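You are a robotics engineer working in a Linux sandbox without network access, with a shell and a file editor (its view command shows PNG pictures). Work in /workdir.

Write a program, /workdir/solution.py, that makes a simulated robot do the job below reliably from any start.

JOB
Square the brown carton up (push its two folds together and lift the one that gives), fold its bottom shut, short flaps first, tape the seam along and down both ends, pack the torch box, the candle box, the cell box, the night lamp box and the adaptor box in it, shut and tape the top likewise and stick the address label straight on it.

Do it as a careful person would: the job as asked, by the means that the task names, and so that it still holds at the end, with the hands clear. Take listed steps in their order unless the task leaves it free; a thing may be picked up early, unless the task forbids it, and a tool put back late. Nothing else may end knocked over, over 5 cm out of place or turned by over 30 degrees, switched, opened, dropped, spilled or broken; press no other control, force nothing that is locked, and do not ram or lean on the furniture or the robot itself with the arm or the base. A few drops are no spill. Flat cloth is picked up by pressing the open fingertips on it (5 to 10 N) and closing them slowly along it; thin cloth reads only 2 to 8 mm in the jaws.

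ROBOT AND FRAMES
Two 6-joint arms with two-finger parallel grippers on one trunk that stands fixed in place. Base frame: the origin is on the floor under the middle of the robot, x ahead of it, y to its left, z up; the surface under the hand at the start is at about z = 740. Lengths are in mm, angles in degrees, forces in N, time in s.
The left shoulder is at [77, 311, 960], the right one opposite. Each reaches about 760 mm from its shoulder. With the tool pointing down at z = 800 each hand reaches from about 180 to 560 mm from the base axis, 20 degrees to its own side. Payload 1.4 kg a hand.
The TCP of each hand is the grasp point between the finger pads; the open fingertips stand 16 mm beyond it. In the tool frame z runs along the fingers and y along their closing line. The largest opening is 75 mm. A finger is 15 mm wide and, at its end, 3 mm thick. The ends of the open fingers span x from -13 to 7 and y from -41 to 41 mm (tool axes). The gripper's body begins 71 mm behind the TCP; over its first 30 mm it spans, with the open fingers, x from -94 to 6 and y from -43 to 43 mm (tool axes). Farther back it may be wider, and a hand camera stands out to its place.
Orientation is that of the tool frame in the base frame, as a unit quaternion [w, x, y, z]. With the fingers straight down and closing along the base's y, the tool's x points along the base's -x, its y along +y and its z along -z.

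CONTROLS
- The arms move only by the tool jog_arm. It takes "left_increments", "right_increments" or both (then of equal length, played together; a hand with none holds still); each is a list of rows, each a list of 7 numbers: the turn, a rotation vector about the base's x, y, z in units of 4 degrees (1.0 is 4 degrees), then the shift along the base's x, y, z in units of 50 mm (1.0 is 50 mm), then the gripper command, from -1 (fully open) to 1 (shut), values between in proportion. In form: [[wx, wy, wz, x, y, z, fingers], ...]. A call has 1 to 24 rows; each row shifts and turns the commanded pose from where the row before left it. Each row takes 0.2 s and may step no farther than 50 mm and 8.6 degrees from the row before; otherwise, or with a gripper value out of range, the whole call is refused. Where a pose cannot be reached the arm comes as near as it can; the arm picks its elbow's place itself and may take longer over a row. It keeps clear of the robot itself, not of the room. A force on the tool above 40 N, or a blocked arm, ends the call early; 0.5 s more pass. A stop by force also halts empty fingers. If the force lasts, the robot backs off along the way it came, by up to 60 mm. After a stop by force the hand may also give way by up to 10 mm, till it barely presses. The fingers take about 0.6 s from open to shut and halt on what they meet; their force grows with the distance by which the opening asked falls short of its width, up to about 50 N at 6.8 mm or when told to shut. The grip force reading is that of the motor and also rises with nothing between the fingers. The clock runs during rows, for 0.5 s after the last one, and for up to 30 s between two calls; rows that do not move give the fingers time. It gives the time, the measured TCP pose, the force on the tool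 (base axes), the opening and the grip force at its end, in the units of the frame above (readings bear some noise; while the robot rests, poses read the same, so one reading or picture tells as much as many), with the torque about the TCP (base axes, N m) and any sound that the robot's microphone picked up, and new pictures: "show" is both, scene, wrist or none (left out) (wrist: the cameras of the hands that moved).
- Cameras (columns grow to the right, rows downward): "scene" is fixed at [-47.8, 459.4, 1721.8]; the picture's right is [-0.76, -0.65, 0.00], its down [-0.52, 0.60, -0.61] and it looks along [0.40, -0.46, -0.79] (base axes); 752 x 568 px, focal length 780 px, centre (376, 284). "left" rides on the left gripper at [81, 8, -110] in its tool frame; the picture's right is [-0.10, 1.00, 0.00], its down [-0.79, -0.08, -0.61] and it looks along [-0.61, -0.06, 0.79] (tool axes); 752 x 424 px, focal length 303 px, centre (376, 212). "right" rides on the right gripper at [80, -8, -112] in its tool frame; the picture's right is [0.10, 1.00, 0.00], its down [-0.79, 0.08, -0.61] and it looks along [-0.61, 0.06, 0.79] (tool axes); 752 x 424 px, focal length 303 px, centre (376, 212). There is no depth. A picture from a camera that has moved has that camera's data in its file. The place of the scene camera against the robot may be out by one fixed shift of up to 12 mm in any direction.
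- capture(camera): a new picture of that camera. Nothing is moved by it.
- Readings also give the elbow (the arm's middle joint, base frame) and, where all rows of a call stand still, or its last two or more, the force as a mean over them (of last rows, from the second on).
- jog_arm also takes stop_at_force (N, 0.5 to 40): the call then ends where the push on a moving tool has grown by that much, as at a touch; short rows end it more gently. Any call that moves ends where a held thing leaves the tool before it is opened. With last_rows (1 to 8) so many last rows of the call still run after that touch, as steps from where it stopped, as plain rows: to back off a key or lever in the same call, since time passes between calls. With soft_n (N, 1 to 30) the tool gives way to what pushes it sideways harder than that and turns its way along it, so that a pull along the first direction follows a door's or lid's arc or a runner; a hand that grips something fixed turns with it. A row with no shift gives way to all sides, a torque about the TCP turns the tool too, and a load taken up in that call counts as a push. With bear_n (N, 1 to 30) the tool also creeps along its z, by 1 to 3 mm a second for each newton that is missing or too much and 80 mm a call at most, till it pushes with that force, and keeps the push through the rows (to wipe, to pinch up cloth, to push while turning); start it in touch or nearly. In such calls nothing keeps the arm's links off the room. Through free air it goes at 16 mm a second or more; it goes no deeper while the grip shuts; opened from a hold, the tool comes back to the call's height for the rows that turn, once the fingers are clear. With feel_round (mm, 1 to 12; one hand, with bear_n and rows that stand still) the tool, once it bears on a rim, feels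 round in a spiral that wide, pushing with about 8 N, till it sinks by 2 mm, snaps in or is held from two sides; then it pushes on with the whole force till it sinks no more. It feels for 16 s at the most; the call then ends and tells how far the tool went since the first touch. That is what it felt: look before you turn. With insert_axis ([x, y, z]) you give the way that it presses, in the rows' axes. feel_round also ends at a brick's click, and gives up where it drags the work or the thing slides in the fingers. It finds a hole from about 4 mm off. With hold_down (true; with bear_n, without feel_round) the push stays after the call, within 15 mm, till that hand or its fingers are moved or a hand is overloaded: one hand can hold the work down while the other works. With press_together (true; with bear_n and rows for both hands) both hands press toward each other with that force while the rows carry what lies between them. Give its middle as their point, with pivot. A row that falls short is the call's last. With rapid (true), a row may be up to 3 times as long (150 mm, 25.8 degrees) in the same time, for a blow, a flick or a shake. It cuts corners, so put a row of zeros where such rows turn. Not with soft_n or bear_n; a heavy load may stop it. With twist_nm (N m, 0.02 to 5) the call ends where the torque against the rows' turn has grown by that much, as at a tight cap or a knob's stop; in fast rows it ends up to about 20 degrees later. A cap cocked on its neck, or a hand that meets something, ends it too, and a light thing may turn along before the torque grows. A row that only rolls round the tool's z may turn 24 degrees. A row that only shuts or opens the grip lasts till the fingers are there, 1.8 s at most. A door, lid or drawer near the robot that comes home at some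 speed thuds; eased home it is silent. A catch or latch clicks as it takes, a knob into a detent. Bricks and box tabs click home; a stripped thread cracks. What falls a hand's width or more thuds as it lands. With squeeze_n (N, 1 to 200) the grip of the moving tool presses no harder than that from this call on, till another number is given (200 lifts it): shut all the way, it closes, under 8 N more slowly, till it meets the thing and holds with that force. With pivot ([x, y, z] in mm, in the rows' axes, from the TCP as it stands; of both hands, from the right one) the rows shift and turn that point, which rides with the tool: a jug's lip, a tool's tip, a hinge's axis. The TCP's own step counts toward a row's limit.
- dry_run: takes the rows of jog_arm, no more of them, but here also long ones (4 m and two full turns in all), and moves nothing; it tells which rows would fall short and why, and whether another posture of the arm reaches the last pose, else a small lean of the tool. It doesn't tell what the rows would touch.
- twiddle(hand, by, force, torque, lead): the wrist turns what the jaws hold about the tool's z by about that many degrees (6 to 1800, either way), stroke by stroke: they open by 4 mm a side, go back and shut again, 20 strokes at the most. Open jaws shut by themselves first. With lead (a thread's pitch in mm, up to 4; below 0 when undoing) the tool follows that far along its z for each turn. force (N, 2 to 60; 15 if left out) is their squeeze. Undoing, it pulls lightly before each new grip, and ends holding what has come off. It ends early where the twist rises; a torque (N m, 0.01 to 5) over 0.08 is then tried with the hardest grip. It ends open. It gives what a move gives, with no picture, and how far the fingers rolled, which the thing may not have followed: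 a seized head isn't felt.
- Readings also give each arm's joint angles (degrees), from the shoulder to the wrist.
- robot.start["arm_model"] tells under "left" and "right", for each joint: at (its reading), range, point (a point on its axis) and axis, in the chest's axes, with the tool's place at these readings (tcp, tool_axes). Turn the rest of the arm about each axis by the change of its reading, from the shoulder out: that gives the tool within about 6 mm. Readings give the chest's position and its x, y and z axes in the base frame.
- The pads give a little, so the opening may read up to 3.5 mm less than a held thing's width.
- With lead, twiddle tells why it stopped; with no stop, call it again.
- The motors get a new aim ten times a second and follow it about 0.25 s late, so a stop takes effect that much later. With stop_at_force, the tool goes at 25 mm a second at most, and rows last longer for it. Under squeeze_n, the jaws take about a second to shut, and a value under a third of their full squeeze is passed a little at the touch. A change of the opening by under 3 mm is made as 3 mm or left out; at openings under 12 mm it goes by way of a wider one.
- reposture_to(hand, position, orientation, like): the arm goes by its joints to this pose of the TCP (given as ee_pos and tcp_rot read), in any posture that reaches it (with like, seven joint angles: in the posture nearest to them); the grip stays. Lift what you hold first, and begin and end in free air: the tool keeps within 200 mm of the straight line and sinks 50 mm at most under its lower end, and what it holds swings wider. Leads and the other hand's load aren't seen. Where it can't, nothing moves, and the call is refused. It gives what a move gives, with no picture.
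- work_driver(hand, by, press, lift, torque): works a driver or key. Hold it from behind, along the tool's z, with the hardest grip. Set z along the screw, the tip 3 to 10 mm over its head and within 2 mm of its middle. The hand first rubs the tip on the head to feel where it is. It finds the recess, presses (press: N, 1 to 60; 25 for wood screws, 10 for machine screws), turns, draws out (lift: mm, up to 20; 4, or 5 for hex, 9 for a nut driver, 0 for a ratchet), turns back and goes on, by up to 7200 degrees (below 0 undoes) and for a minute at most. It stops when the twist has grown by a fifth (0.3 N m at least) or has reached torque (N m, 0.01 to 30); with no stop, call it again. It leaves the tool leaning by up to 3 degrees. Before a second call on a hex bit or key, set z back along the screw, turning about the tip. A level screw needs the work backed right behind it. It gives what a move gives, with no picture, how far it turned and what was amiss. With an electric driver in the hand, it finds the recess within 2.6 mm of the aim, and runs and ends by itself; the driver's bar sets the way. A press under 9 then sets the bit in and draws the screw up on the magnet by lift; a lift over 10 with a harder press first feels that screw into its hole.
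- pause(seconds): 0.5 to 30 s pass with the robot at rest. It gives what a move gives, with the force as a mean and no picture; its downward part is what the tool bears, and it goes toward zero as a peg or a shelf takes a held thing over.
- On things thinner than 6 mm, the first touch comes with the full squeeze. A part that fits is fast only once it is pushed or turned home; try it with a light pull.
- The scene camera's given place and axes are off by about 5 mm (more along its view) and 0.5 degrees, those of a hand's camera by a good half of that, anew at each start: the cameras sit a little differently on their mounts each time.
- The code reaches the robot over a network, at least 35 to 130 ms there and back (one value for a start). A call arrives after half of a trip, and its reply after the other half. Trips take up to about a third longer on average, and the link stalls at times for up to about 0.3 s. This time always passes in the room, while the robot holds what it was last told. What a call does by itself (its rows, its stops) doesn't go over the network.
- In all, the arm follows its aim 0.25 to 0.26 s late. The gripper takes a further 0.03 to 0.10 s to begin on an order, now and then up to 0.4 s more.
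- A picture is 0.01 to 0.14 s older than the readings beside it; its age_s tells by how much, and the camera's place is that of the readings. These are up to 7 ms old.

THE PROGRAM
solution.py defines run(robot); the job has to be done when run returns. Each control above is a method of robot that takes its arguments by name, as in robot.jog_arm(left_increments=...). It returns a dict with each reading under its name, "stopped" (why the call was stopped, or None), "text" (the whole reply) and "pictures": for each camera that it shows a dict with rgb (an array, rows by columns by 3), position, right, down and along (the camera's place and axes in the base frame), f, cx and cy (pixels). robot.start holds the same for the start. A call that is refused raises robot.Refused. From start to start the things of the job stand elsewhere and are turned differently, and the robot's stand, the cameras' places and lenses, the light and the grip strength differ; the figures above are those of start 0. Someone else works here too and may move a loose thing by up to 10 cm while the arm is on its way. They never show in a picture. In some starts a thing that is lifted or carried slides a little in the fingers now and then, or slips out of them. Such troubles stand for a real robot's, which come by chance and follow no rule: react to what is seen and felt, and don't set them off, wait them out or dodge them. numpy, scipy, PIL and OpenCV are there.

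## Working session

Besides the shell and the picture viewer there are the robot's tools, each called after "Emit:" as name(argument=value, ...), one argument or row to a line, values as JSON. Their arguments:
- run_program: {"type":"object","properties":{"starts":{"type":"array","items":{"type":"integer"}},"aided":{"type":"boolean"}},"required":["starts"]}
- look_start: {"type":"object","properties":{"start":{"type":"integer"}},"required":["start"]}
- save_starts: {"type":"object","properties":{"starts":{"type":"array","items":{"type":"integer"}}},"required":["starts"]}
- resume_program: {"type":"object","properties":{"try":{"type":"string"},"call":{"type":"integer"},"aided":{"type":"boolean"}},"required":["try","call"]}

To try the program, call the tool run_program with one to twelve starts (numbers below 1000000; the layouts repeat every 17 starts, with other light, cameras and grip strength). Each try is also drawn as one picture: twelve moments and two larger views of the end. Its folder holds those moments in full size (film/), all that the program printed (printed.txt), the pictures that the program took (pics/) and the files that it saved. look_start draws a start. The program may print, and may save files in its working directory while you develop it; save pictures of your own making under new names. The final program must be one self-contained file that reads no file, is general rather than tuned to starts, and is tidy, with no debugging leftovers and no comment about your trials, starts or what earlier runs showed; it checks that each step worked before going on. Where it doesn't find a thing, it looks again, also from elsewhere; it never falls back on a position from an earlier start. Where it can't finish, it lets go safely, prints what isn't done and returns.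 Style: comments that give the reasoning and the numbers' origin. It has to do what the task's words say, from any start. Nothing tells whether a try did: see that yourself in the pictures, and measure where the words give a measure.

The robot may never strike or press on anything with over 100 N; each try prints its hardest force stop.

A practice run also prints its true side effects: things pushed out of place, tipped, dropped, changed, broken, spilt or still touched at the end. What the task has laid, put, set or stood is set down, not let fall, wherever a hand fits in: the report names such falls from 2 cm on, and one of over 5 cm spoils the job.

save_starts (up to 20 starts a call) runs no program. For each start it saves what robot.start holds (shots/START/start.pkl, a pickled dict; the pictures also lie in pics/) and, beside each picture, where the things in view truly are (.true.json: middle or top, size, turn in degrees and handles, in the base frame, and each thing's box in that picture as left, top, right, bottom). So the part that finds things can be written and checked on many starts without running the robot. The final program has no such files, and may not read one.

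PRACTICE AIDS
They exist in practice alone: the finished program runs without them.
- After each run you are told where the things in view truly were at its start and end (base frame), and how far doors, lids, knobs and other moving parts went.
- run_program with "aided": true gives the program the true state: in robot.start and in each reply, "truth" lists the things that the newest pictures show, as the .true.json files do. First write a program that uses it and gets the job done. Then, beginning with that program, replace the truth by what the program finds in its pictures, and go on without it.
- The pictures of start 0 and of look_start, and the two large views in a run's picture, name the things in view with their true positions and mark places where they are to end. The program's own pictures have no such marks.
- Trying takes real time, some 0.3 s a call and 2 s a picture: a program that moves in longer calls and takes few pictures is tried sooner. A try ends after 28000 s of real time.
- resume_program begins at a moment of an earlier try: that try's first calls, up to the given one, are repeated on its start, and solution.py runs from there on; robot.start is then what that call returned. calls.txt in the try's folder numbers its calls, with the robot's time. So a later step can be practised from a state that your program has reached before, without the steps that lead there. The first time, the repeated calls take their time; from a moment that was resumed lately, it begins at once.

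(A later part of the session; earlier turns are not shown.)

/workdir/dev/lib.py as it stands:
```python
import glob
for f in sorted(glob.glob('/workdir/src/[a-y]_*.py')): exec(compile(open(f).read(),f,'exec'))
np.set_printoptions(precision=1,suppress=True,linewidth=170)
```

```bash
    bot.move({p.hand: [p.touch((p.last + rest) / 2, 3)[0], p.touch(rest, 3)[0], raised(35) @ p.touch(rest, 15)[0]]
              for p in pushers}, speed=100)
    bot.things["carton"].flaps[UPPER, [p.side for p in pushers]] = rest


def fold_bottom(bot, attempt):
    """Each pair of flaps is folded from both sides at once, so that the pushes cancel."""
    carton = bot.look("carton", HANDS, carton_freedom(flaps=15)) if attempt else bot.things["carton"]
    for sides, angles, enough in (((NEAR, FAR), (6, 20, 40, 60, 80, 100, 120, 135, OVERFOLD + 3 * attempt), 80),
                                  ((LEFT, RIGHT), (4, 12, 25, 40, 55, 70, 82, SHUT), 38)):
        if carton.flaps[UPPER, list(sides)].min() < enough:
            pushers = plan_pushers(bot, carton, sides, [angles[-1]] * 2)
            bot.rest("right")
            meet_flaps(bot, pushers)
            push_flaps(bot, pushers, angles + angles[-1:])
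            bot.wait(7 + 5 * attempt)
            leave_flaps(bot, pushers, KEPT * angles[-1])
            carton = bot.look("carton", HANDS, carton_freedom(flaps=15), [carton.folded(sides, 0.7 * enough)])
            if carton.flaps[UPPER, list(sides)].min() < enough:
                raise Trouble("a bottom flap sprang open again")


def fold_top(bot, attempt):
    """The boxes lie under the far flap, so it can't be creased hard enough to stay down. The right
    hand holds it until the left long flap lies on it. 25 N on a flap also hold the carton still."""
    carton = bot.look("carton", HANDS, carton_freedom(3, 15))
    long = plan_pushers(bot, carton.folded((NEAR, FAR), 90), (LEFT, RIGHT), (SHUT, SHUT), (-12, 10))

    def holding(short):
        held = {"right": short[1].touch(98)[0]}
        return sum(bot.risk({"left": long[0].touch(angle, out)[0], **held}, 0, [])
                   + bot.risk(held, 0, [carton.folded([LEFT], angle).panel(LEFT, UPPER)], alone=True)
                   for angle, out in ((0, 25), (60, 0), (SHUT, 0))) / 2

    short = plan_pushers(bot, carton, (NEAR, FAR), (OVERFOLD, 98), (20, -20), holding)
    bot.rest("right")
    meet_flaps(bot, short)
    push_flaps(bot, short, (6, 20, 40, 60, 80, 96), 1)
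    for force in (12, 25):
        bot.press("right", short[1].touch(100), force)
    push_flaps(bot, short[:1], (112, 128, 140, OVERFOLD))
    bot.wait(6)
    leave_flaps(bot, short[:1], KEPT * OVERFOLD)
    meet_flaps(bot, long[:1])
    push_flaps(bot, long[:1], (4, 12, 25, 38, 50, 62, 75, 86), 0.5)
    for force in (11, 22):
        bot.press("left", long[0].touch(90), force)
    leave_flaps(bot, short[1:], 86)
    meet_flaps(bot, long[1:])
    push_flaps(bot, long[1:], (4, 12, 25, 38, 50, 62, 75, SHUT), 0.5)
    bot.wait(6)
    leave_flaps(bot, long, KEPT * SHUT)
    if bot.look("carton", HANDS, carton_freedom(3, 15)).flaps[UPPER].min() < 38:
        raise Trouble("a top flap sprang open again")


EOF
cat > src/i_tape.py <<'EOF'
# ---------------------------------------------------------------------------------------------
# Taping. The gun is drawn toward the robot: up the far wall, along the seam, down the near wall.
# A stage of that stroke is the roller's middle (along the seam, above the top) and the gun's pitch.
# ---------------------------------------------------------------------------------------------

TOP = DEPTH / 2 + 2                             # the shut flaps' outer face, from the middle
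END = LENGTH / 2 + CARD + ROLLER_RADIUS         # the roller's middle when it touches an end wall
TIP_BACK = 110.0                                # the carton is drawn back by this as it tips over
# The handle is held next to the roll, near the gun's balance point. The arm can make the stroke
# only with its camera over the roll, but can't turn that far to a gun that points away from it.
PLAIN_GRIP = shift(45, 0, -2) @ DOWN
WORK_GRIP = PLAIN_GRIP @ rz(180)
APPROACH = [(END + 25, 70, 85), (END + 25, 0, 85), (END + 12, -47, 85)]
ROUND_FAR_EDGE = [(END + 2, -12, 85), (END + 2, 12, 80), (104, 18, 75)]
SEAM = [(104, 72), (80, 72), (60, 72), (20, 62), (-25, 55), (-60, 55), (-85, 50), (-103, 45)]
ROUND_NEAR_EDGE = [(-103, 16, 45), (-END - 10, 16, 45), (-END - 12, -22, 45)]
TEAR_OFF = [(-END - 25, -45, 56), (-END - 35, 20, 75), (-END - 35, 60, 75), (-END - 35, 100, 75)]


def gun_pose(top, along, height, pitch):
    return top @ shift(along, 0, height) @ ry(pitch) @ rx(90) @ shift(-ROLLER)


def work_place(bot, shape):
    """Where to stand a carton of this shape, so that it can be folded and taped."""
    level, shut = origin(grounded(shape, np.eye(4)))[2], shape.folded(range(4), 90)
    fixed, gun = bot.blocks("carton", *BOXES), fill(gun_at(inverse(WORK_GRIP)).blocks(), 45)
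    on_flaps = level > TABLE + DEPTH
    room = [block((0, 0, 0), (LENGTH + 20, WIDTH + 20, 40)),
            block((130, 0, 0), (110, WIDTH + 10, 40)) if on_flaps else block((0, 0, 20), (LENGTH + 90, 70, 40))]
    room = move_balls(raised(TABLE + 20 - level), fill(room, 40))

    def poses(rows):
        return shift(rows[..., 0], rows[..., 1], level) @ rz(rows[..., 2])

    def risk(rows):
        at = poses(rows)
        # Both arms reach all four flaps best in the middle, with the seam running ahead and right.
        total = 0.1 * (((rows - (420, 0, -32)) / (60, 50, 12)) ** 2).sum(-1) + crowding(bot, move_balls(at, room))
        total = total + nearness(bot.table_margin(place_all(at, corners(shape.blocks()))) - 10, 8)
        for stage in APPROACH + [(60, 12, 72), (-60, 12, 55), (-END, -50, 45)] + TEAR_OFF[::3]:
            tool = gun_pose(at @ raised(TOP), *stage) @ WORK_GRIP
            total = total + bot.risk({"right": tool}, HANDLE[1], fixed, shut.but(pose=at).blocks(),
                                     {"right": gun}, alone=True, margin=4)
        return total

    return poses(choose(risk, (300, -150, -55), (520, 150, -10), "stand the carton"))


def pick_gun(bot, grip):
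    """Take the gun by its handle and lift it. It must have been looked at."""
    right = bot.arm["right"]
    bot.hover("right", "gun", lambda gun: raised(55) @ gun.pose @ grip)
    tool = bot.things["gun"].pose @ grip
    bot.settle({"right": tool})
    if abs(bot.fingers("right", 0) - HANDLE[1]) > 6:
        raise Trouble("the gun's handle was missed")
    bot.things["gun"].pose = tool @ shift(0, origin(inverse(tool) @ right.pose)[1], 0) @ inverse(grip)
    bot.take("right", "gun", (vec(0, 0, GUN_WEIGHT), place(inverse(grip), GUN_BALANCE)))
    bot.move({"right": raised(45) @ tool}, speed=60, learn=0.7)


def put_gun(bot, pose):
    """Lay the gun down at this pose. The table takes its weight before the fingers open."""
    right = bot.arm["right"]
    tool = pose @ inverse(right.held.pose)
    bot.travel("right", raised(45) @ tool, 150)
    bot.settle({"right": raised(12) @ tool})
    bot.move({"right": tool}, speed=40)
    right.weight = NO_PUSH
    bot.relax("right")
    bot.move({"right": tool}, speed=40)
    bot.release("right")
    bot.things["gun"].pose = levelled(bot.things["gun"].pose, GUN_LEVEL)
    bot.move({"right": raised(65) @ tool}, speed=150)


def parking_place(bot, grips):
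    """A place for the held gun, out of the carton's way, where the hand can take each of the grips."""
    blocks, gun = bot.blocks(), fill(gun_at(np.eye(4)).blocks(), 45)
    carton, label = bot.things["carton"], bot.things["feeder"].pose
    needed = [(carton.pose @ shift(30, 0, 0), vec(170, 110, 150)), (label @ shift(-80, 0, 0), vec(60, 40, 80))]

    def poses(rows):
        return shift(rows[..., 0], rows[..., 1], GUN_LEVEL) @ rz(rows[..., 2])

    def risk(rows):
        at = poses(rows)
        balls = move_balls(at, gun)
        total = nearness(gaps(balls, blocks).min(-1) - 5, 6) + 0.3 * nearness(gaps(balls, needed).min(-1), 30)
        return total + nearness(bot.table_margin(place_all(at, vec([50, 130, 235], 0, 0))), 10) + sum(
            bot.risk({"right": at @ grip}, FULL_OPENING, blocks, alone=True) for grip in grips)

    return poses(choose(risk, (240, -640, -140), (520, -150, 120), "lay the gun down", 900))


def take_gun(bot):
    """Take the gun for work, first turning it on the table if the wrist can't turn to it."""
    gun = bot.look("gun", ["right"])
    if bot.gun_home is None or bot.risk({"right": gun.pose @ WORK_GRIP}, FULL_OPENING, bot.blocks("gun")) > 1.5:
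        pick_gun(bot, PLAIN_GRIP)
        if bot.gun_home is None:
            bot.gun_home = bot.picked_from
        put_gun(bot, parking_place(bot, (PLAIN_GRIP, WORK_GRIP)))
    pick_gun(bot, WORK_GRIP)


def return_gun(bot, attempt):
    gun = bot.look("gun", ["right"])
    if bot.risk({"right": gun.pose @ PLAIN_GRIP}, FULL_OPENING, bot.blocks("gun")) > 1.5:
        pick_gun(bot, WORK_GRIP)
        put_gun(bot, parking_place(bot, (PLAIN_GRIP, WORK_GRIP)))
    pick_gun(bot, PLAIN_GRIP)
    put_gun(bot, bot.gun_home)
    bot.glance("gun", ["right", "scene"])
    if norm(place(bot.things["gun"].pose, ROLL) - place(bot.gun_home, ROLL)) > 20:
        raise Trouble("the gun is not back in its place")


class Stroke:
    """One strip of tape over the carton's upper seam."""

    def __init__(self, bot):
        self.bot, self.arm, self.drag = bot, bot.arm["right"], 2.0
        self.top = levelled(bot.things["carton"].pose) @ raised(TOP)

    def tool(self, *stage):
        return gun_pose(self.top, *stage) @ inverse(self.arm.held.pose)

    def roller(self):
        return place(inverse(self.top) @ self.arm.pose @ self.arm.held.pose, ROLLER)

    def go(self, stages, ahead=0.0, down=0.0, learn=0.0):
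        push = rotate(self.top, (ahead, 0, -down)), place(self.arm.held.pose, ROLLER)
        self.bot.move({"right": [self.tool(*stage) for stage in stages]}, {"right": push}, 60, learn)
        log("   ", stages[-1], self.roller().round(), self.bot.heard[-40:])  # DEBUG

    def roll_seam(self, stages):
        """Roll with 8 N, pulling harder where the unwinding tape holds the gun back."""
        for along, pitch in stages:
            self.go([(along, ROLLER_RADIUS, pitch)], -self.drag, 8)
            self.drag = np.clip(self.drag + 0.12 * (self.roller()[0] - along), -2, 6)

    def plan_hold(self, low, high, opening, stages):
        """How the left hand bears on the top, clear of the gun at these stages.
        A row is its place (along, across), its tilt, its turn, its lean and its roll."""
        bot, walls = self.bot, self.bot.things["carton"].folded(range(4), 90).blocks()

        def touch(row, height=0):
            attitude = self.top @ rx(-row[..., 2]) @ rz(row[..., 3]) @ ry(-row[..., 4]) @ rz(row[..., 5]) @ DOWN
            return touching(attitude, place(self.top, vec(row[..., 0], row[..., 1], height)), DOWNWARD, opening)

        def risk(rows):
            return 0.02 * ((rows[:, 2:5] / 40) ** 2).sum(-1) + sum(
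                bot.risk({"left": touch(rows)[0], "right": self.tool(*stage)}, {"left": opening, "right": HANDLE[1]},
                         bot.blocks("carton"), walls, {"right": self.arm.load}) for stage in stages)

        return partial(touch, choose(risk, low, high, "hold the carton"))

    def run(self):
        bot, left = self.bot, self.bot.arm["left"]
        bot.travel("right", self.tool(*APPROACH[0]), 150)
        bot.check_hold("right", CAMERA_ERRORS)
        self.go(APPROACH[1:2], learn=0.9)
        # The left fingers press one long flap down each. Their 20 N also keep the carton from sliding.
        hold = self.plan_hold((-75, 0, 0, -35, 10, 0), (-40, 0, 0, 35, 50, 0), FULL_OPENING,
                              [APPROACH[2], (60, 12, 72)])
        bot.travel("left", hold(75)[0], opening=FULL_OPENING)
        bot.settle({"left": hold(58)[0]}, 2.5)
        for height, force in ((35, 5), (18, 10), (0, 20)):
            bot.press("left", hold(height), force)
        log("  hold", place(inverse(self.top) @ left.pose, hold(0)[1])); peek(bot)  # DEBUG
        if place(inverse(self.top) @ left.pose, hold(0)[1])[2] > 12:
            raise Trouble("the flaps won't go down")
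        bot.things["carton"].flaps[UPPER] = 90
        self.start_tape()
        self.go(ROUND_FAR_EDGE)     # under load the soft wrist would shoot over the edge
        self.roll_seam(SEAM[:3])
        peek(bot)  # DEBUG
        # Now the roller holds the flaps, and the left hand moves aside to let it pass.
        bot.move({"left": hold(30)[0]}, speed=150)
        hold = self.plan_hold((-20, 55, 0, 0, 0, -90), (80, 55, 55, 0, 45, 90), 0,
                              [(60, 12, 72), (-40, 12, 55), (-END, -45, 45)])
        bot.travel("left", hold(25)[0], opening=0)
        for force in (0, 20):
            bot.press("left", hold(0), force)
        peek(bot)  # DEBUG
        self.roll_seam(SEAM[3:])
        peek(bot)  # DEBUG
        self.go(ROUND_NEAR_EDGE, learn=1)
        for height in (-20, -35, -50):
            self.go([(-END, height, 45)], 4)
        peek(bot)  # DEBUG
        self.tear_off()
        bot.move({"left": hold(40)[0]}, speed=150)

    def start_tape(self):
        """Roll up the far wall. The tape is heard to unwind only if its end has stuck."""
        for force in (4, 5, 6.5):
            self.go(APPROACH[2:], learn=1)
            self.bot.heard = ""
            for height in (-47, -29, -12):
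                self.go([(END, height, 85)], -force)
            if "rip" in self.bot.heard:
                return
            self.go([(END + 12, -12, 85)])
        raise Trouble("the tape does not stick")

    def tear_off(self):
        self.bot.heard = ""
        for stage in TEAR_OFF:
            self.go([stage])
        if "snap" not in self.bot.heard:
            self.go([(-END - 50, 130, 85)])


def tape_seam(bot, attempt):
    take_gun(bot)
    bot.look("carton", ["left"], carton_freedom(3, 10))
    Stroke(bot).run()
    bot.rest("left")
    put_gun(bot, parking_place(bot, (PLAIN_GRIP, WORK_GRIP)))


EOF
cat > src/j_pack.py <<'EOF'
# ---------------------------------------------------------------------------------------------
# Packing. The boxes go in two lanes toward the far end, which leaves the near flap room to be
# creased. A slot is a box's place along and across the carton and the height of what it lies on.
# ---------------------------------------------------------------------------------------------

SLOTS = dict(zip(BOXES, ((38, -35, 0), (37, 32, 0), (-4, 31, 30), (10, -31, 38), (70, 31, 30))))
FLOOR = 8.5 - DEPTH / 2 - 1.5   # two layers of flaps, from the carton's middle
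GENTLY = 10.0                   # newtons; enough for a box, and too little to dent it


def size_of(box):
    return 2 * box.parts[0][1]


def box_grip(box, row):
    """The hand on a box, in the box's frame. A row is its place along the box and its lean."""
    height = size_of(box)[2]
    return shift(row[..., 0], 0, height / 2 - min(20, height - 8)) @ ry(-row[..., 1]) @ DOWN @ raised(-TIP)


def faced(box, hand, turn=0):
    """The same box, described with its x turned by 0 or 90 degrees and pointing away from the arm."""
    pose = box.pose @ rz(turn)
    turn += 180 * (pose[:2, 0] @ (origin(pose) - ARM_BASE[hand])[:2] < 0)
    return box.reframed(rz(turn))


def pick_box(bot, hand, name, row):
    grip, arm = box_grip(bot.things[name], row), bot.arm[hand]
    bot.hover(hand, name, lambda box: raised(15) @ box.pose @ grip @ raised(-40))
    box = bot.things[name]
    tool = box.pose @ grip
    bot.settle({hand: tool})
    width = bot.fingers(hand, 0, GENTLY, rows=7)
    log("  width", width)  # DEBUG
    if abs(width - size_of(box)[1]) > 6:
        raise Trouble("the %s was missed" % name)
    box.pose = tool @ shift(0, origin(inverse(tool) @ arm.pose)[1], 0) @ inverse(grip)
    bot.take(hand, name)
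    bot.move({hand: raised(15) @ tool @ raised(-30)}, learn=0.7)


def put_box(bot, hand, pose, opening):
    tool = pose @ inverse(bot.arm[hand].held.pose)
    bot.settle({hand: raised(8) @ tool}, 2)
    bot.move({hand: raised(-2) @ tool}, speed=30)
    bot.release(hand, opening)


def bring_nearer(bot, name):
    """Move a box to where the left hand can take it squarely."""
    others, lying = bot.blocks(name), bot.things[name]

    def spots(box, rows):
        return shift(rows[..., 2], rows[..., 3], origin(box.pose)[2]) @ rz(rows[..., 4])

    def risk(hand, turn, rows):
        box = faced(lying, hand, turn)
        grip, spot = box_grip(box, rows), spots(box, rows) @ rz(turn)
        balls = move_balls(spot, fill(box.parts, 30))
        total = nearness(gaps(balls, others).min(-1), 6) + nearness(bot.table_margin(balls[..., :3]), 8)
        total = total + 0.01 * (rows[:, 0] / 10) ** 2 + 0.1 * abs(turn) / 90
        for at in (box.pose, raised(45) @ box.pose, spot):
            total = total + bot.risk({hand: at @ grip}, FULL_OPENING, others, alone=True)
        for lean in (0, 30):
            later = spots(box, rows) @ box_grip(box, vec(0, lean))
            total = total + bot.risk({"left": later}, FULL_OPENING, others, alone=True)
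        return total

    bounds = (-10, 0, 230, -100, -100), (10, 60, 520, 480, 60)
    options = [(hand, turn) for hand in HANDS for turn in (0, 90, -90)
               if size_of(faced(lying, hand, turn))[1] < FULL_OPENING - 6]
    hand, turn = min(options, key=lambda option: least(partial(risk, *option), *bounds, 300, 4)[0])
    row = choose(partial(risk, hand, turn), *bounds, "reach the " + name, 600)
    log("  by", hand, turn)  # DEBUG
    box = bot.things[name] = faced(lying, hand, turn)
    spot = spots(box, row) @ rz(turn)
    bot.rest(OTHER[hand])
    pick_box(bot, hand, name, row)
    above = raised(45) @ spot @ box_grip(box, row)
    bot.travel(hand, above, 180)
    put_box(bot, hand, spot, FULL_OPENING)
    bot.move({hand: above}, speed=150)
    bot.things[name] = box.but(pose=spot).reframed(rz(-turn))
    bot.rest("right")


def way_in(carton, name, box, row, share):
    """The box on its way into its slot (share 0) from above the flaps (1). The row gives its tilt
    toward the middle, and how far ahead and how pitched it starts."""
    along, across, level = SLOTS[name]
    middle = vec(along + row[..., 1] * share**2, across * (1 - share / 2),
                 FLOOR + level + size_of(box)[2] / 2 + (195 - level) * share)
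    return levelled(carton.pose) @ shift(middle) @ rx(row[..., 0] * np.sign(across)) @ ry(-row[..., 2] * share**2)


def pack_box(name, bot, attempt):
    bot.rest("right")
    carton = bot.things["carton"]

    def risk(rows):
        grip, others = box_grip(box, rows), bot.blocks(name)
        total = 0.05 * ((rows[:, 0] - 5) / 15) ** 2 + 0.03 * (rows[:, 2] / 8) ** 2
        total = total + bot.risk({"left": box.pose @ grip}, FULL_OPENING, others)
        steps = []
        for share in (0, 0.25, 0.5, 0.75, 1):
            at = way_in(carton, name, box, rows[:, 2:], share)
            steps.append(bot.risk({"left": at @ grip}, opening, others) + (share > 0) * nearness(
                gaps(move_balls(at, fill(box.parts, 30)), carton.blocks()).min(-1), 3))
        return total + np.max(steps, 0)

    bounds = (-12, -10, 0, -40, -10), (22, 40, 12, 40, 30)
    box = bot.things[name] = faced(bot.look(name, ["left"]), "left")
    opening = size_of(box)[1] + 8
    if least(risk, *bounds)[0] > 0.7:
        bring_nearer(bot, name)
        box = bot.things[name]
    row = choose(risk, *bounds, "pack the " + name)
    pick_box(bot, "left", name, row)
    held = bot.arm["left"].held

    def tools(*shares):
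        return [way_in(carton, name, box, row[2:], share) @ inverse(held.pose) for share in shares]

    bot.travel("left", tools(1)[0], 180)
    bot.check_hold("left", ["left"])
    bot.glance("carton", ["right", "scene"], carton_freedom(1, 3, 0))
    carton = bot.things["carton"]
    bot.move({"left": tools(1, 0.75, 0.5, 0.25)}, speed=100, learn=0.8)
    put_box(bot, "left", way_in(carton, name, box, row[2:], 0), opening)
    del bot.things[name]
    bot.move({"left": tools(0.25, 0.5, 0.75, 0.95)}, speed=150)


EOF
cat > src/k_label.py <<'EOF'
# ---------------------------------------------------------------------------------------------
# The label. It is pinched by the end that sticks out of the feeder and laid along the seam, its
# drooping far end first. The left hand dabs that end down before the right one lets go.
# ---------------------------------------------------------------------------------------------


def label_grip(row):
    """The hand on the label, 22 mm in from its end. A row is its turn, its pitch and its side."""
    return (shift(22 - LABEL[0] / 2, 0, 0) @ rz(row[..., 0]) @ ry(90 + row[..., 1])
            @ rz(90 + 180 * np.round(row[..., 2])) @ raised(-TIP))


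def stick_label(bot, attempt):
    carton = bot.look("carton", HANDS, carton_freedom(3, 2))
    feeder = bot.look("feeder", ["right"])
    top, others = levelled(carton.pose) @ raised(TOP), bot.blocks("feeder")

    def risk(rows):
        total = 0.01 * (rows[:, 0] / 30) ** 2 + 0.03 * ((rows[:, 1] - 15) / 10) ** 2
        for at in (feeder.pose, feeder.pose @ shift(-40, 0, 0), top @ raised(20), top @ shift(-50, 0, 20)):
            total = total + bot.risk({"right": at @ label_grip(rows)}, 20, others + feeder.blocks()[1:], alone=True)
        return total

    grip = label_grip(choose(risk, (-60, 0, 0), (60, 35, 1), "take the label"))
    bot.rest("left")
    bot.hover("right", "feeder", lambda thing: thing.pose @ shift(-45, 0, 0) @ grip, 30)
    tool = bot.things["feeder"].pose @ grip
    bot.settle({"right": bot.things["feeder"].pose @ shift(-28, 0, 0) @ grip})
    bot.settle({"right": tool})
    width = bot.fingers("right", 0)
    log("  width", width)  # DEBUG
    if width < 0.15:
        raise Trouble("the label was missed")
    bot.move({"right": raised(25) @ tool}, speed=40)
    bot.move({"right": raised(130) @ tool})
    bot.travel("right", top @ shift(15, 0, 95) @ grip, 150)
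    bot.settle({"right": top @ shift(15, 0, 75) @ grip})
    bot.move({"right": [top @ shift(*step) @ grip for step in ((8, 0, 50), (0, 0, 30), (-4, 0, 20))]}, speed=40)

    def dab(row, along, height=0):
        return touching(top @ rx(-row[..., 0]) @ ry(-row[..., 1]) @ rz(row[..., 2]) @ DOWN,
                        place(top, (along, 0, height)), DOWNWARD)

    def dab_risk(rows):
        return 0.02 * ((rows[:, :2] / 30) ** 2).sum(-1) + sum(
            bot.risk({"left": dab(rows, along)[0]}, 0, bot.blocks("carton"), carton.blocks()) for along in (0, 45))

    row = choose(dab_risk, (0, -30, -150), (50, 45, 150), "press the label on")
    bot.travel("left", dab(row, 25, 35)[0], opening=0)
    for force in (0, 6):
        bot.press("left", dab(row, 25), force)
    bot.fingers("right", 16)
    bot.move({"right": top @ shift(-50, 0, 20) @ grip}, speed=30)
    bot.move({"right": top @ shift(-60, -60, 90) @ grip}, speed=150)
    for last, along in ((25, 0), (0, -25), (-25, -47), (-47, 47)):
        bot.move({"left": [dab(row, last, 18)[0], dab(row, along, 18)[0], dab(row, along)[0]]})
        bot.press("left", dab(row, along), 6)
    bot.move({"left": dab(row, along, 50)[0]}, speed=150)


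EOF
cat > src/z_run.py <<'EOF'
# ---------------------------------------------------------------------------------------------
# The job.
# ---------------------------------------------------------------------------------------------

STEPS = [("squaring the carton", square_up, 5), ("standing it up", stand_up, 3),
         ("folding its bottom", fold_bottom, 3), ("taping its bottom", tape_seam, 3),
         ("turning it over", turn_over, 3),
         *[("packing the " + name, partial(pack_box, name), 4) for name in BOXES],
         ("folding its top", fold_top, 3), ("taping its top", tape_seam, 3),
         ("putting the gun back", return_gun, 3), ("sticking the label on", stick_label, 3)]


def let_go(bot):
    """After a trouble: lay down what is still held, and take both hands out of the work."""
    for hand, arm in bot.arm.items():
        if arm.held and arm.width > 8:
            if arm.holds == "gun":
                put_gun(bot, bot.picked_from)
            else:
                bot.travel(hand, raised(45) @ bot.picked_from @ inverse(arm.held.pose), 150)
                put_box(bot, hand, bot.picked_from, FULL_OPENING)
        elif arm.held:      # it has slipped out, and lies somewhere below
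            name = arm.holds
            bot.release(hand)
            bot.things[name].pose = levelled(bot.things[name].pose, origin(bot.picked_from)[2])
        elif arm.width > arm.opening + 1:
            bot.fingers(hand, min(arm.width + 25, FULL_OPENING))
        bot.relax(hand)
        bot.move({hand: [arm.pose, raised(25) @ arm.pose @ raised(-35)]})
    bot.rest(*HANDS)


def perform(bot, step, attempts):
    """Each step begins by looking, so it can be begun again from wherever it went wrong."""
    for attempt in range(attempts):
        try:
            return step(bot, attempt)
        except Trouble as trouble:
            log("!! TROUBLE", trouble); peek(bot)  # DEBUG
            let_go(bot)
            if attempt == attempts - 1:
                raise


def run(robot):
    bot, left_to_do = Watcher(robot), list(STEPS)
    try:
        bot.survey()
        while left_to_do:
            perform(bot, *left_to_do[0][1:])
            left_to_do.pop(0)
        bot.rest(*HANDS)
    except (Trouble, robot.Refused) as trouble:
        print("Stopped: %s. Not done: %s." % (trouble, "; ".join(name for name, *_ in left_to_do) or "nothing"))
EOF
python - <<'EOF'
import re
def sub(p,*pairs):
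    p='/workdir/src/'+p;s=open(p).read()
    for a,b in zip(pairs[::2],pairs[1::2]):
        assert a in s,(p,a);s=s.replace(a,b)
    open(p,'w').write(s)
sub('a_geometry.py','import copy\n','import copy\nfrom functools import partial\n','def rotate(pose, v):','''def levelled(pose, level=None):
    """The upright pose with this pose's heading and place, or at another level."""
    x, y, z = origin(pose)
    return shift(x, y, z if level is None else level) @ rz(heading(pose))


def rotate(pose, v):''')
sub('d_things.py','''    def varied(self, by):
        """A copy, shifted''','''    def reframed(self, turn):
        """A single block, described in axes that are turned by right angles."""
        body = np.eye(4), np.abs(rotate(inverse(turn), self.parts[0][1]))
        return self.but(pose=self.pose @ turn, parts=[body], skin=[(self.skin[0][0], body)],
                        marks=[(self.marks[0][0], body)])

    def varied(self, by):
        """A copy, shifted''','def box_at(name, pose, size=None):','def box_at(name, pose):','BOXES[name] if size is None else size','BOXES[name]')
sub('e_plan.py','''        self.things = {}
''','''        self.things = {}
        self.picked_from = self.gun_home = None
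''','''        arm.holds, arm.held, arm.weight = name,''','''        self.picked_from = thing.pose
        arm.holds, arm.held, arm.weight = name,''')
sub('g_watch.py','''    def check_hold(''','''    def hover(self, hand, name, pose_for, opening=FULL_OPENING):
        """Go to a pose next to a thing, and make sure that nobody has moved it meanwhile."""
        before = self.things[name]
        self.travel(hand, pose_for(before), opening=opening)
        if not self.glance(name, [hand, "scene"]):
            raise Trouble("the %s is not where it was" % name)
        if norm(corners(self.things[name].blocks()) - corners(before.blocks())).max() > 15:
            raise Trouble("the %s has been moved" % name)

    def check_hold(''')
EOF
cat > dev/ed.py <<'EOF'
def sub(p,*pairs):
    import glob
    p=(glob.glob('/workdir/src/'+p+'*') or ['/workdir/'+p])[0];s=open(p).read()
    for a,b in zip(pairs[::2],pairs[1::2]):
        if isinstance(a,tuple): i=s.index(a[0]);j=s.index(a[1],i) if a[1] else len(s);s=s[:i]+b+s[j:]
        else:
            assert a in s,(p,a);s=s.replace(a,b)
    open(p,'w').write(s)
EOF
cat > dev/sim.py <<'EOF'
"""offline planning check: python dev/sim.py LAYOUT... [--to N] ; perfect robot, vision = expectation. log in /tmp/sim_N.txt"""
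import sys,time,pickle,json,glob,traceback,builtins
exec(open('/workdir/dev/lib.py').read());exec(compile(open('/workdir/src/z_run.py').read(),'z_run','exec'));exec(open('/workdir/dev/data.py').read());exec('def explain'+open('/workdir/dev/dbg.py').read().split('def explain')[1].split('\n#--')[0])
from multiprocessing import Pool
def log(*a): builtins.print(*[round(float(x),1) if isinstance(x,(float,np.floating)) else x for x in a],file=OUT,flush=True)
peek=judge=lambda *a,**k:None
class R:
    class Refused(Exception): pass
    def __init__(s,st): s.start=st;s.s={k:v for k,v in st.items() if k.startswith(('left_','right_'))};s.s.update(text='heard: rip snap',stopped=None);s.t=0;s.n=0;s.pics=0
    def jog_arm(s,**k):
        for h in HANDS:
            for r in k.get(h+'_increments',[]):
                assert norm(np.array(r[3:6]))<=1 and norm(np.array(r[:3]))*4<=8.6
                s.s[h+'_ee_pos']=np.array(s.s[h+'_ee_pos'])+np.array(r[3:6])*50;s.s[h+'_tcp_rot']=np.roll((Rotation.from_rotvec(np.array(r[:3])*4,degrees=True)*Rotation.from_quat(np.roll(s.s[h+'_tcp_rot'],-1))).as_quat(),1);n=len(k[h+'_increments'])
        s.t+=.6+.2*n;s.n+=1;return dict(s.s)
    def reposture_to(s,**k): return dict(s.s)
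    def pause(s,seconds): s.t+=seconds;return dict(s.s)
Arm.lead=lambda s,q,p:0*q
FRICTION*=0
class W(Watcher):
    def view(s,n): s.robot.pics+=1
    def glance(s,n,c,*a,**k): s.robot.pics+=len(c);return True
    def check_hold(s,h,c): s.robot.pics+=len(c)
    def read(s,r):
        super().read(r)
        for a in s.arm.values(): a.width=max(a.opening,getattr(a,'block',0))
    def fingers(s,h,o,*a,**k):
        f=sys._getframe(1);s.arm[h].block=0 if o else {'pick_gun':lambda:19,'pick_box':lambda:size_of(f.f_locals['box'])[1]}.get(f.f_code.co_name,lambda:1)()
        return super().fingers(h,o,*a,**k)
    def move(s,poses,*a,**k):
        for h,p in poses.items():
            q,m=s.arm[h].joints(np.reshape(p,(-1,4,4)))
            if m.min()<1: log('!! IK',sys._getframe(1).f_code.co_name,sys._getframe(1).f_lineno,h,q[m.argmin()],m.min())
        return super().move(poses,*a,**k)
def world(i):
    st=pickle.load(open(f'/workdir/shots/{i}/start.pkl','rb'));b=W(R(st))
    for h in HANDS: b.cameras[h].mount=View(b.cameras[h],st['pictures'][h],b.arm).mount
    P={n:t.pose for n,t in pickle.load(open(f'/tmp/040_start{i}.pkl','rb'))[0].items()} if not os.path.exists(f'/workdir/dev/lay/{i}.pkl') else pickle.load(open(f'/workdir/dev/lay/{i}.pkl','rb'))
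    b.things={n:Carton(p,2.) if n=='carton' else box_at(n,p) if n in BOXES else globals()[n+'_at'](p) for n,p in P.items()};return b
def opt(k,d): return int(sys.argv[sys.argv.index(k)+1]) if k in sys.argv else d
def one(i):
    global OUT;OUT=open(f'/tmp/sim_{i}.txt','w');t0=time.time();k0=opt('--from',0);b=pickle.load(open(f'/tmp/sim_{i}_{k0}.pkl','rb')) if k0 else world(i);end='ok'
    try:
        for k,(n,f,_) in list(enumerate(STEPS))[k0:opt('--to',99)]:
            log('==',k,n,'t=%.0f cpu=%.0f'%(b.robot.t,time.time()-t0));f(b,0);pickle.dump(b,open(f'/tmp/sim_{i}_{k+1}.pkl','wb'))
    except Trouble as e: end=f'{k} {n}: {e}'
    except Exception: end=traceback.format_exc()[-700:]
    L=open(f'/tmp/sim_{i}.txt').read().split('\n');bad=[re.sub(r'\[.*\]','',l).strip()[5:]+' ('+L[j+1].strip()[4:90]+')' if 'plan' in l else l[:90] for j,l in enumerate(L) if '!!' in l or ' risk ' in l and float(l.split()[-1])>opt('--over',8)/10]
    builtins.print(i,end,'sim %.0fs calls %d pics %d cpu %.0fs'%(b.robot.t,b.robot.n,b.robot.pics,time.time()-t0),*['\n     '+x for x in bad],flush=True)
import re
if __name__=='__main__': Pool(2).map(one,[int(a) for a in sys.argv[1].split(',')],1)
EOF
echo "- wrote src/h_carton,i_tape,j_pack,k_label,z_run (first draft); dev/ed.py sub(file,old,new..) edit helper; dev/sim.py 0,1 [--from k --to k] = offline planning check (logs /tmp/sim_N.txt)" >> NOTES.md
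export OMP_NUM_THREADS=1 OPENBLAS_NUM_THREADS=1; timeout 200 python dev/v5.py 2>&1 | cut -c1-40 | head -3; timeout 350 python dev/sim.py 4,11
```

```text
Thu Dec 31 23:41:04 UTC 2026
0 |tab [ 535 -148] -1 0.66 |gun  -1 0.99
1 |tab [ 534 -279] -1 0.21 |gun  0 0.98 
2 |tab [584 -93] 0 0.70 |gun  0 0.97 |fe
11 time.time()-t0));f(b,0);pickle.dump(b,open(f'/tmp/sim_{i}_{k+1}.pkl','wb'))
                                                               ~^^^^^
  File "/workdir/src/h_carton.py", line 249, in stand_up
    carry_carton(bot, UPPER, [goal, goal @ rz(180)])
    ~~~~~~~~~~~~^^^^^^^^^^^^^^^^^^^^^^^^^^^^^^^^^^^^
  File "/workdir/src/h_carton.py", line 169, in carry_carton
    row = choose(partial(risk, hand, side, goal), *bounds, "carry the carton")
  File "/workdir/src/e_plan.py", line 38, in choose
    if value > 0.4: explain(risk, row)  # DEBUG
                    ~~~~~~~^^^^^^^^^^^
  File "<string>", line 3, in explain
AttributeError: 'functools.partial' object has no attribute '__globals__'
 sim 46s calls 23 pics 6 cpu 7s 
     carry the carton  risk 1.47 ()
4 time.time()-t0));f(b,0);pickle.dump(b,open(f'/tmp/sim_{i}_{k+1}.pkl','wb'))
                                                               ~^^^^^
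  File "/workdir/src/h_carton.py", line 249, in stand_up
    carry_carton(bot, UPPER, [goal, goal @ rz(180)])
    ~~~~~~~~~~~~^^^^^^^^^^^^^^^^^^^^^^^^^^^^^^^^^^^^
  File "/workdir/src/h_carton.py", line 169, in carry_carton
    row = choose(partial(risk, hand, side, goal), *bounds, "carry the carton")
  File "/workdir/src/e_plan.py", line 38, in choose
    if value > 0.4: explain(risk, row)  # DEBUG
                    ~~~~~~~^^^^^^^^^^^
  File "<string>", line 3, in explain
AttributeError: 'functools.partial' object has no attribute '__globals__'
 sim 63s calls 33 pics 9 cpu 8s 
     carry the carton  risk 6.27 ()
```

```bash
cd /workdir && ls && wc -l src/* dev/dbg.py dev/sim.py
```

```text
dev
old
pics
runs
shots
solution.py
src
start0
   131 src/a_geometry.py
   122 src/b_arm.py
   171 src/c_motion.py
   173 src/d_things.py
   160 src/e_plan.py
   283 src/f_vision.py
   187 src/g_watch.py
   390 src/h_carton.py
   224 src/i_tape.py
   134 src/j_pack.py
    60 src/k_label.py
    54 src/z_run.py
    39 dev/dbg.py
    51 dev/sim.py
  2179 total
```

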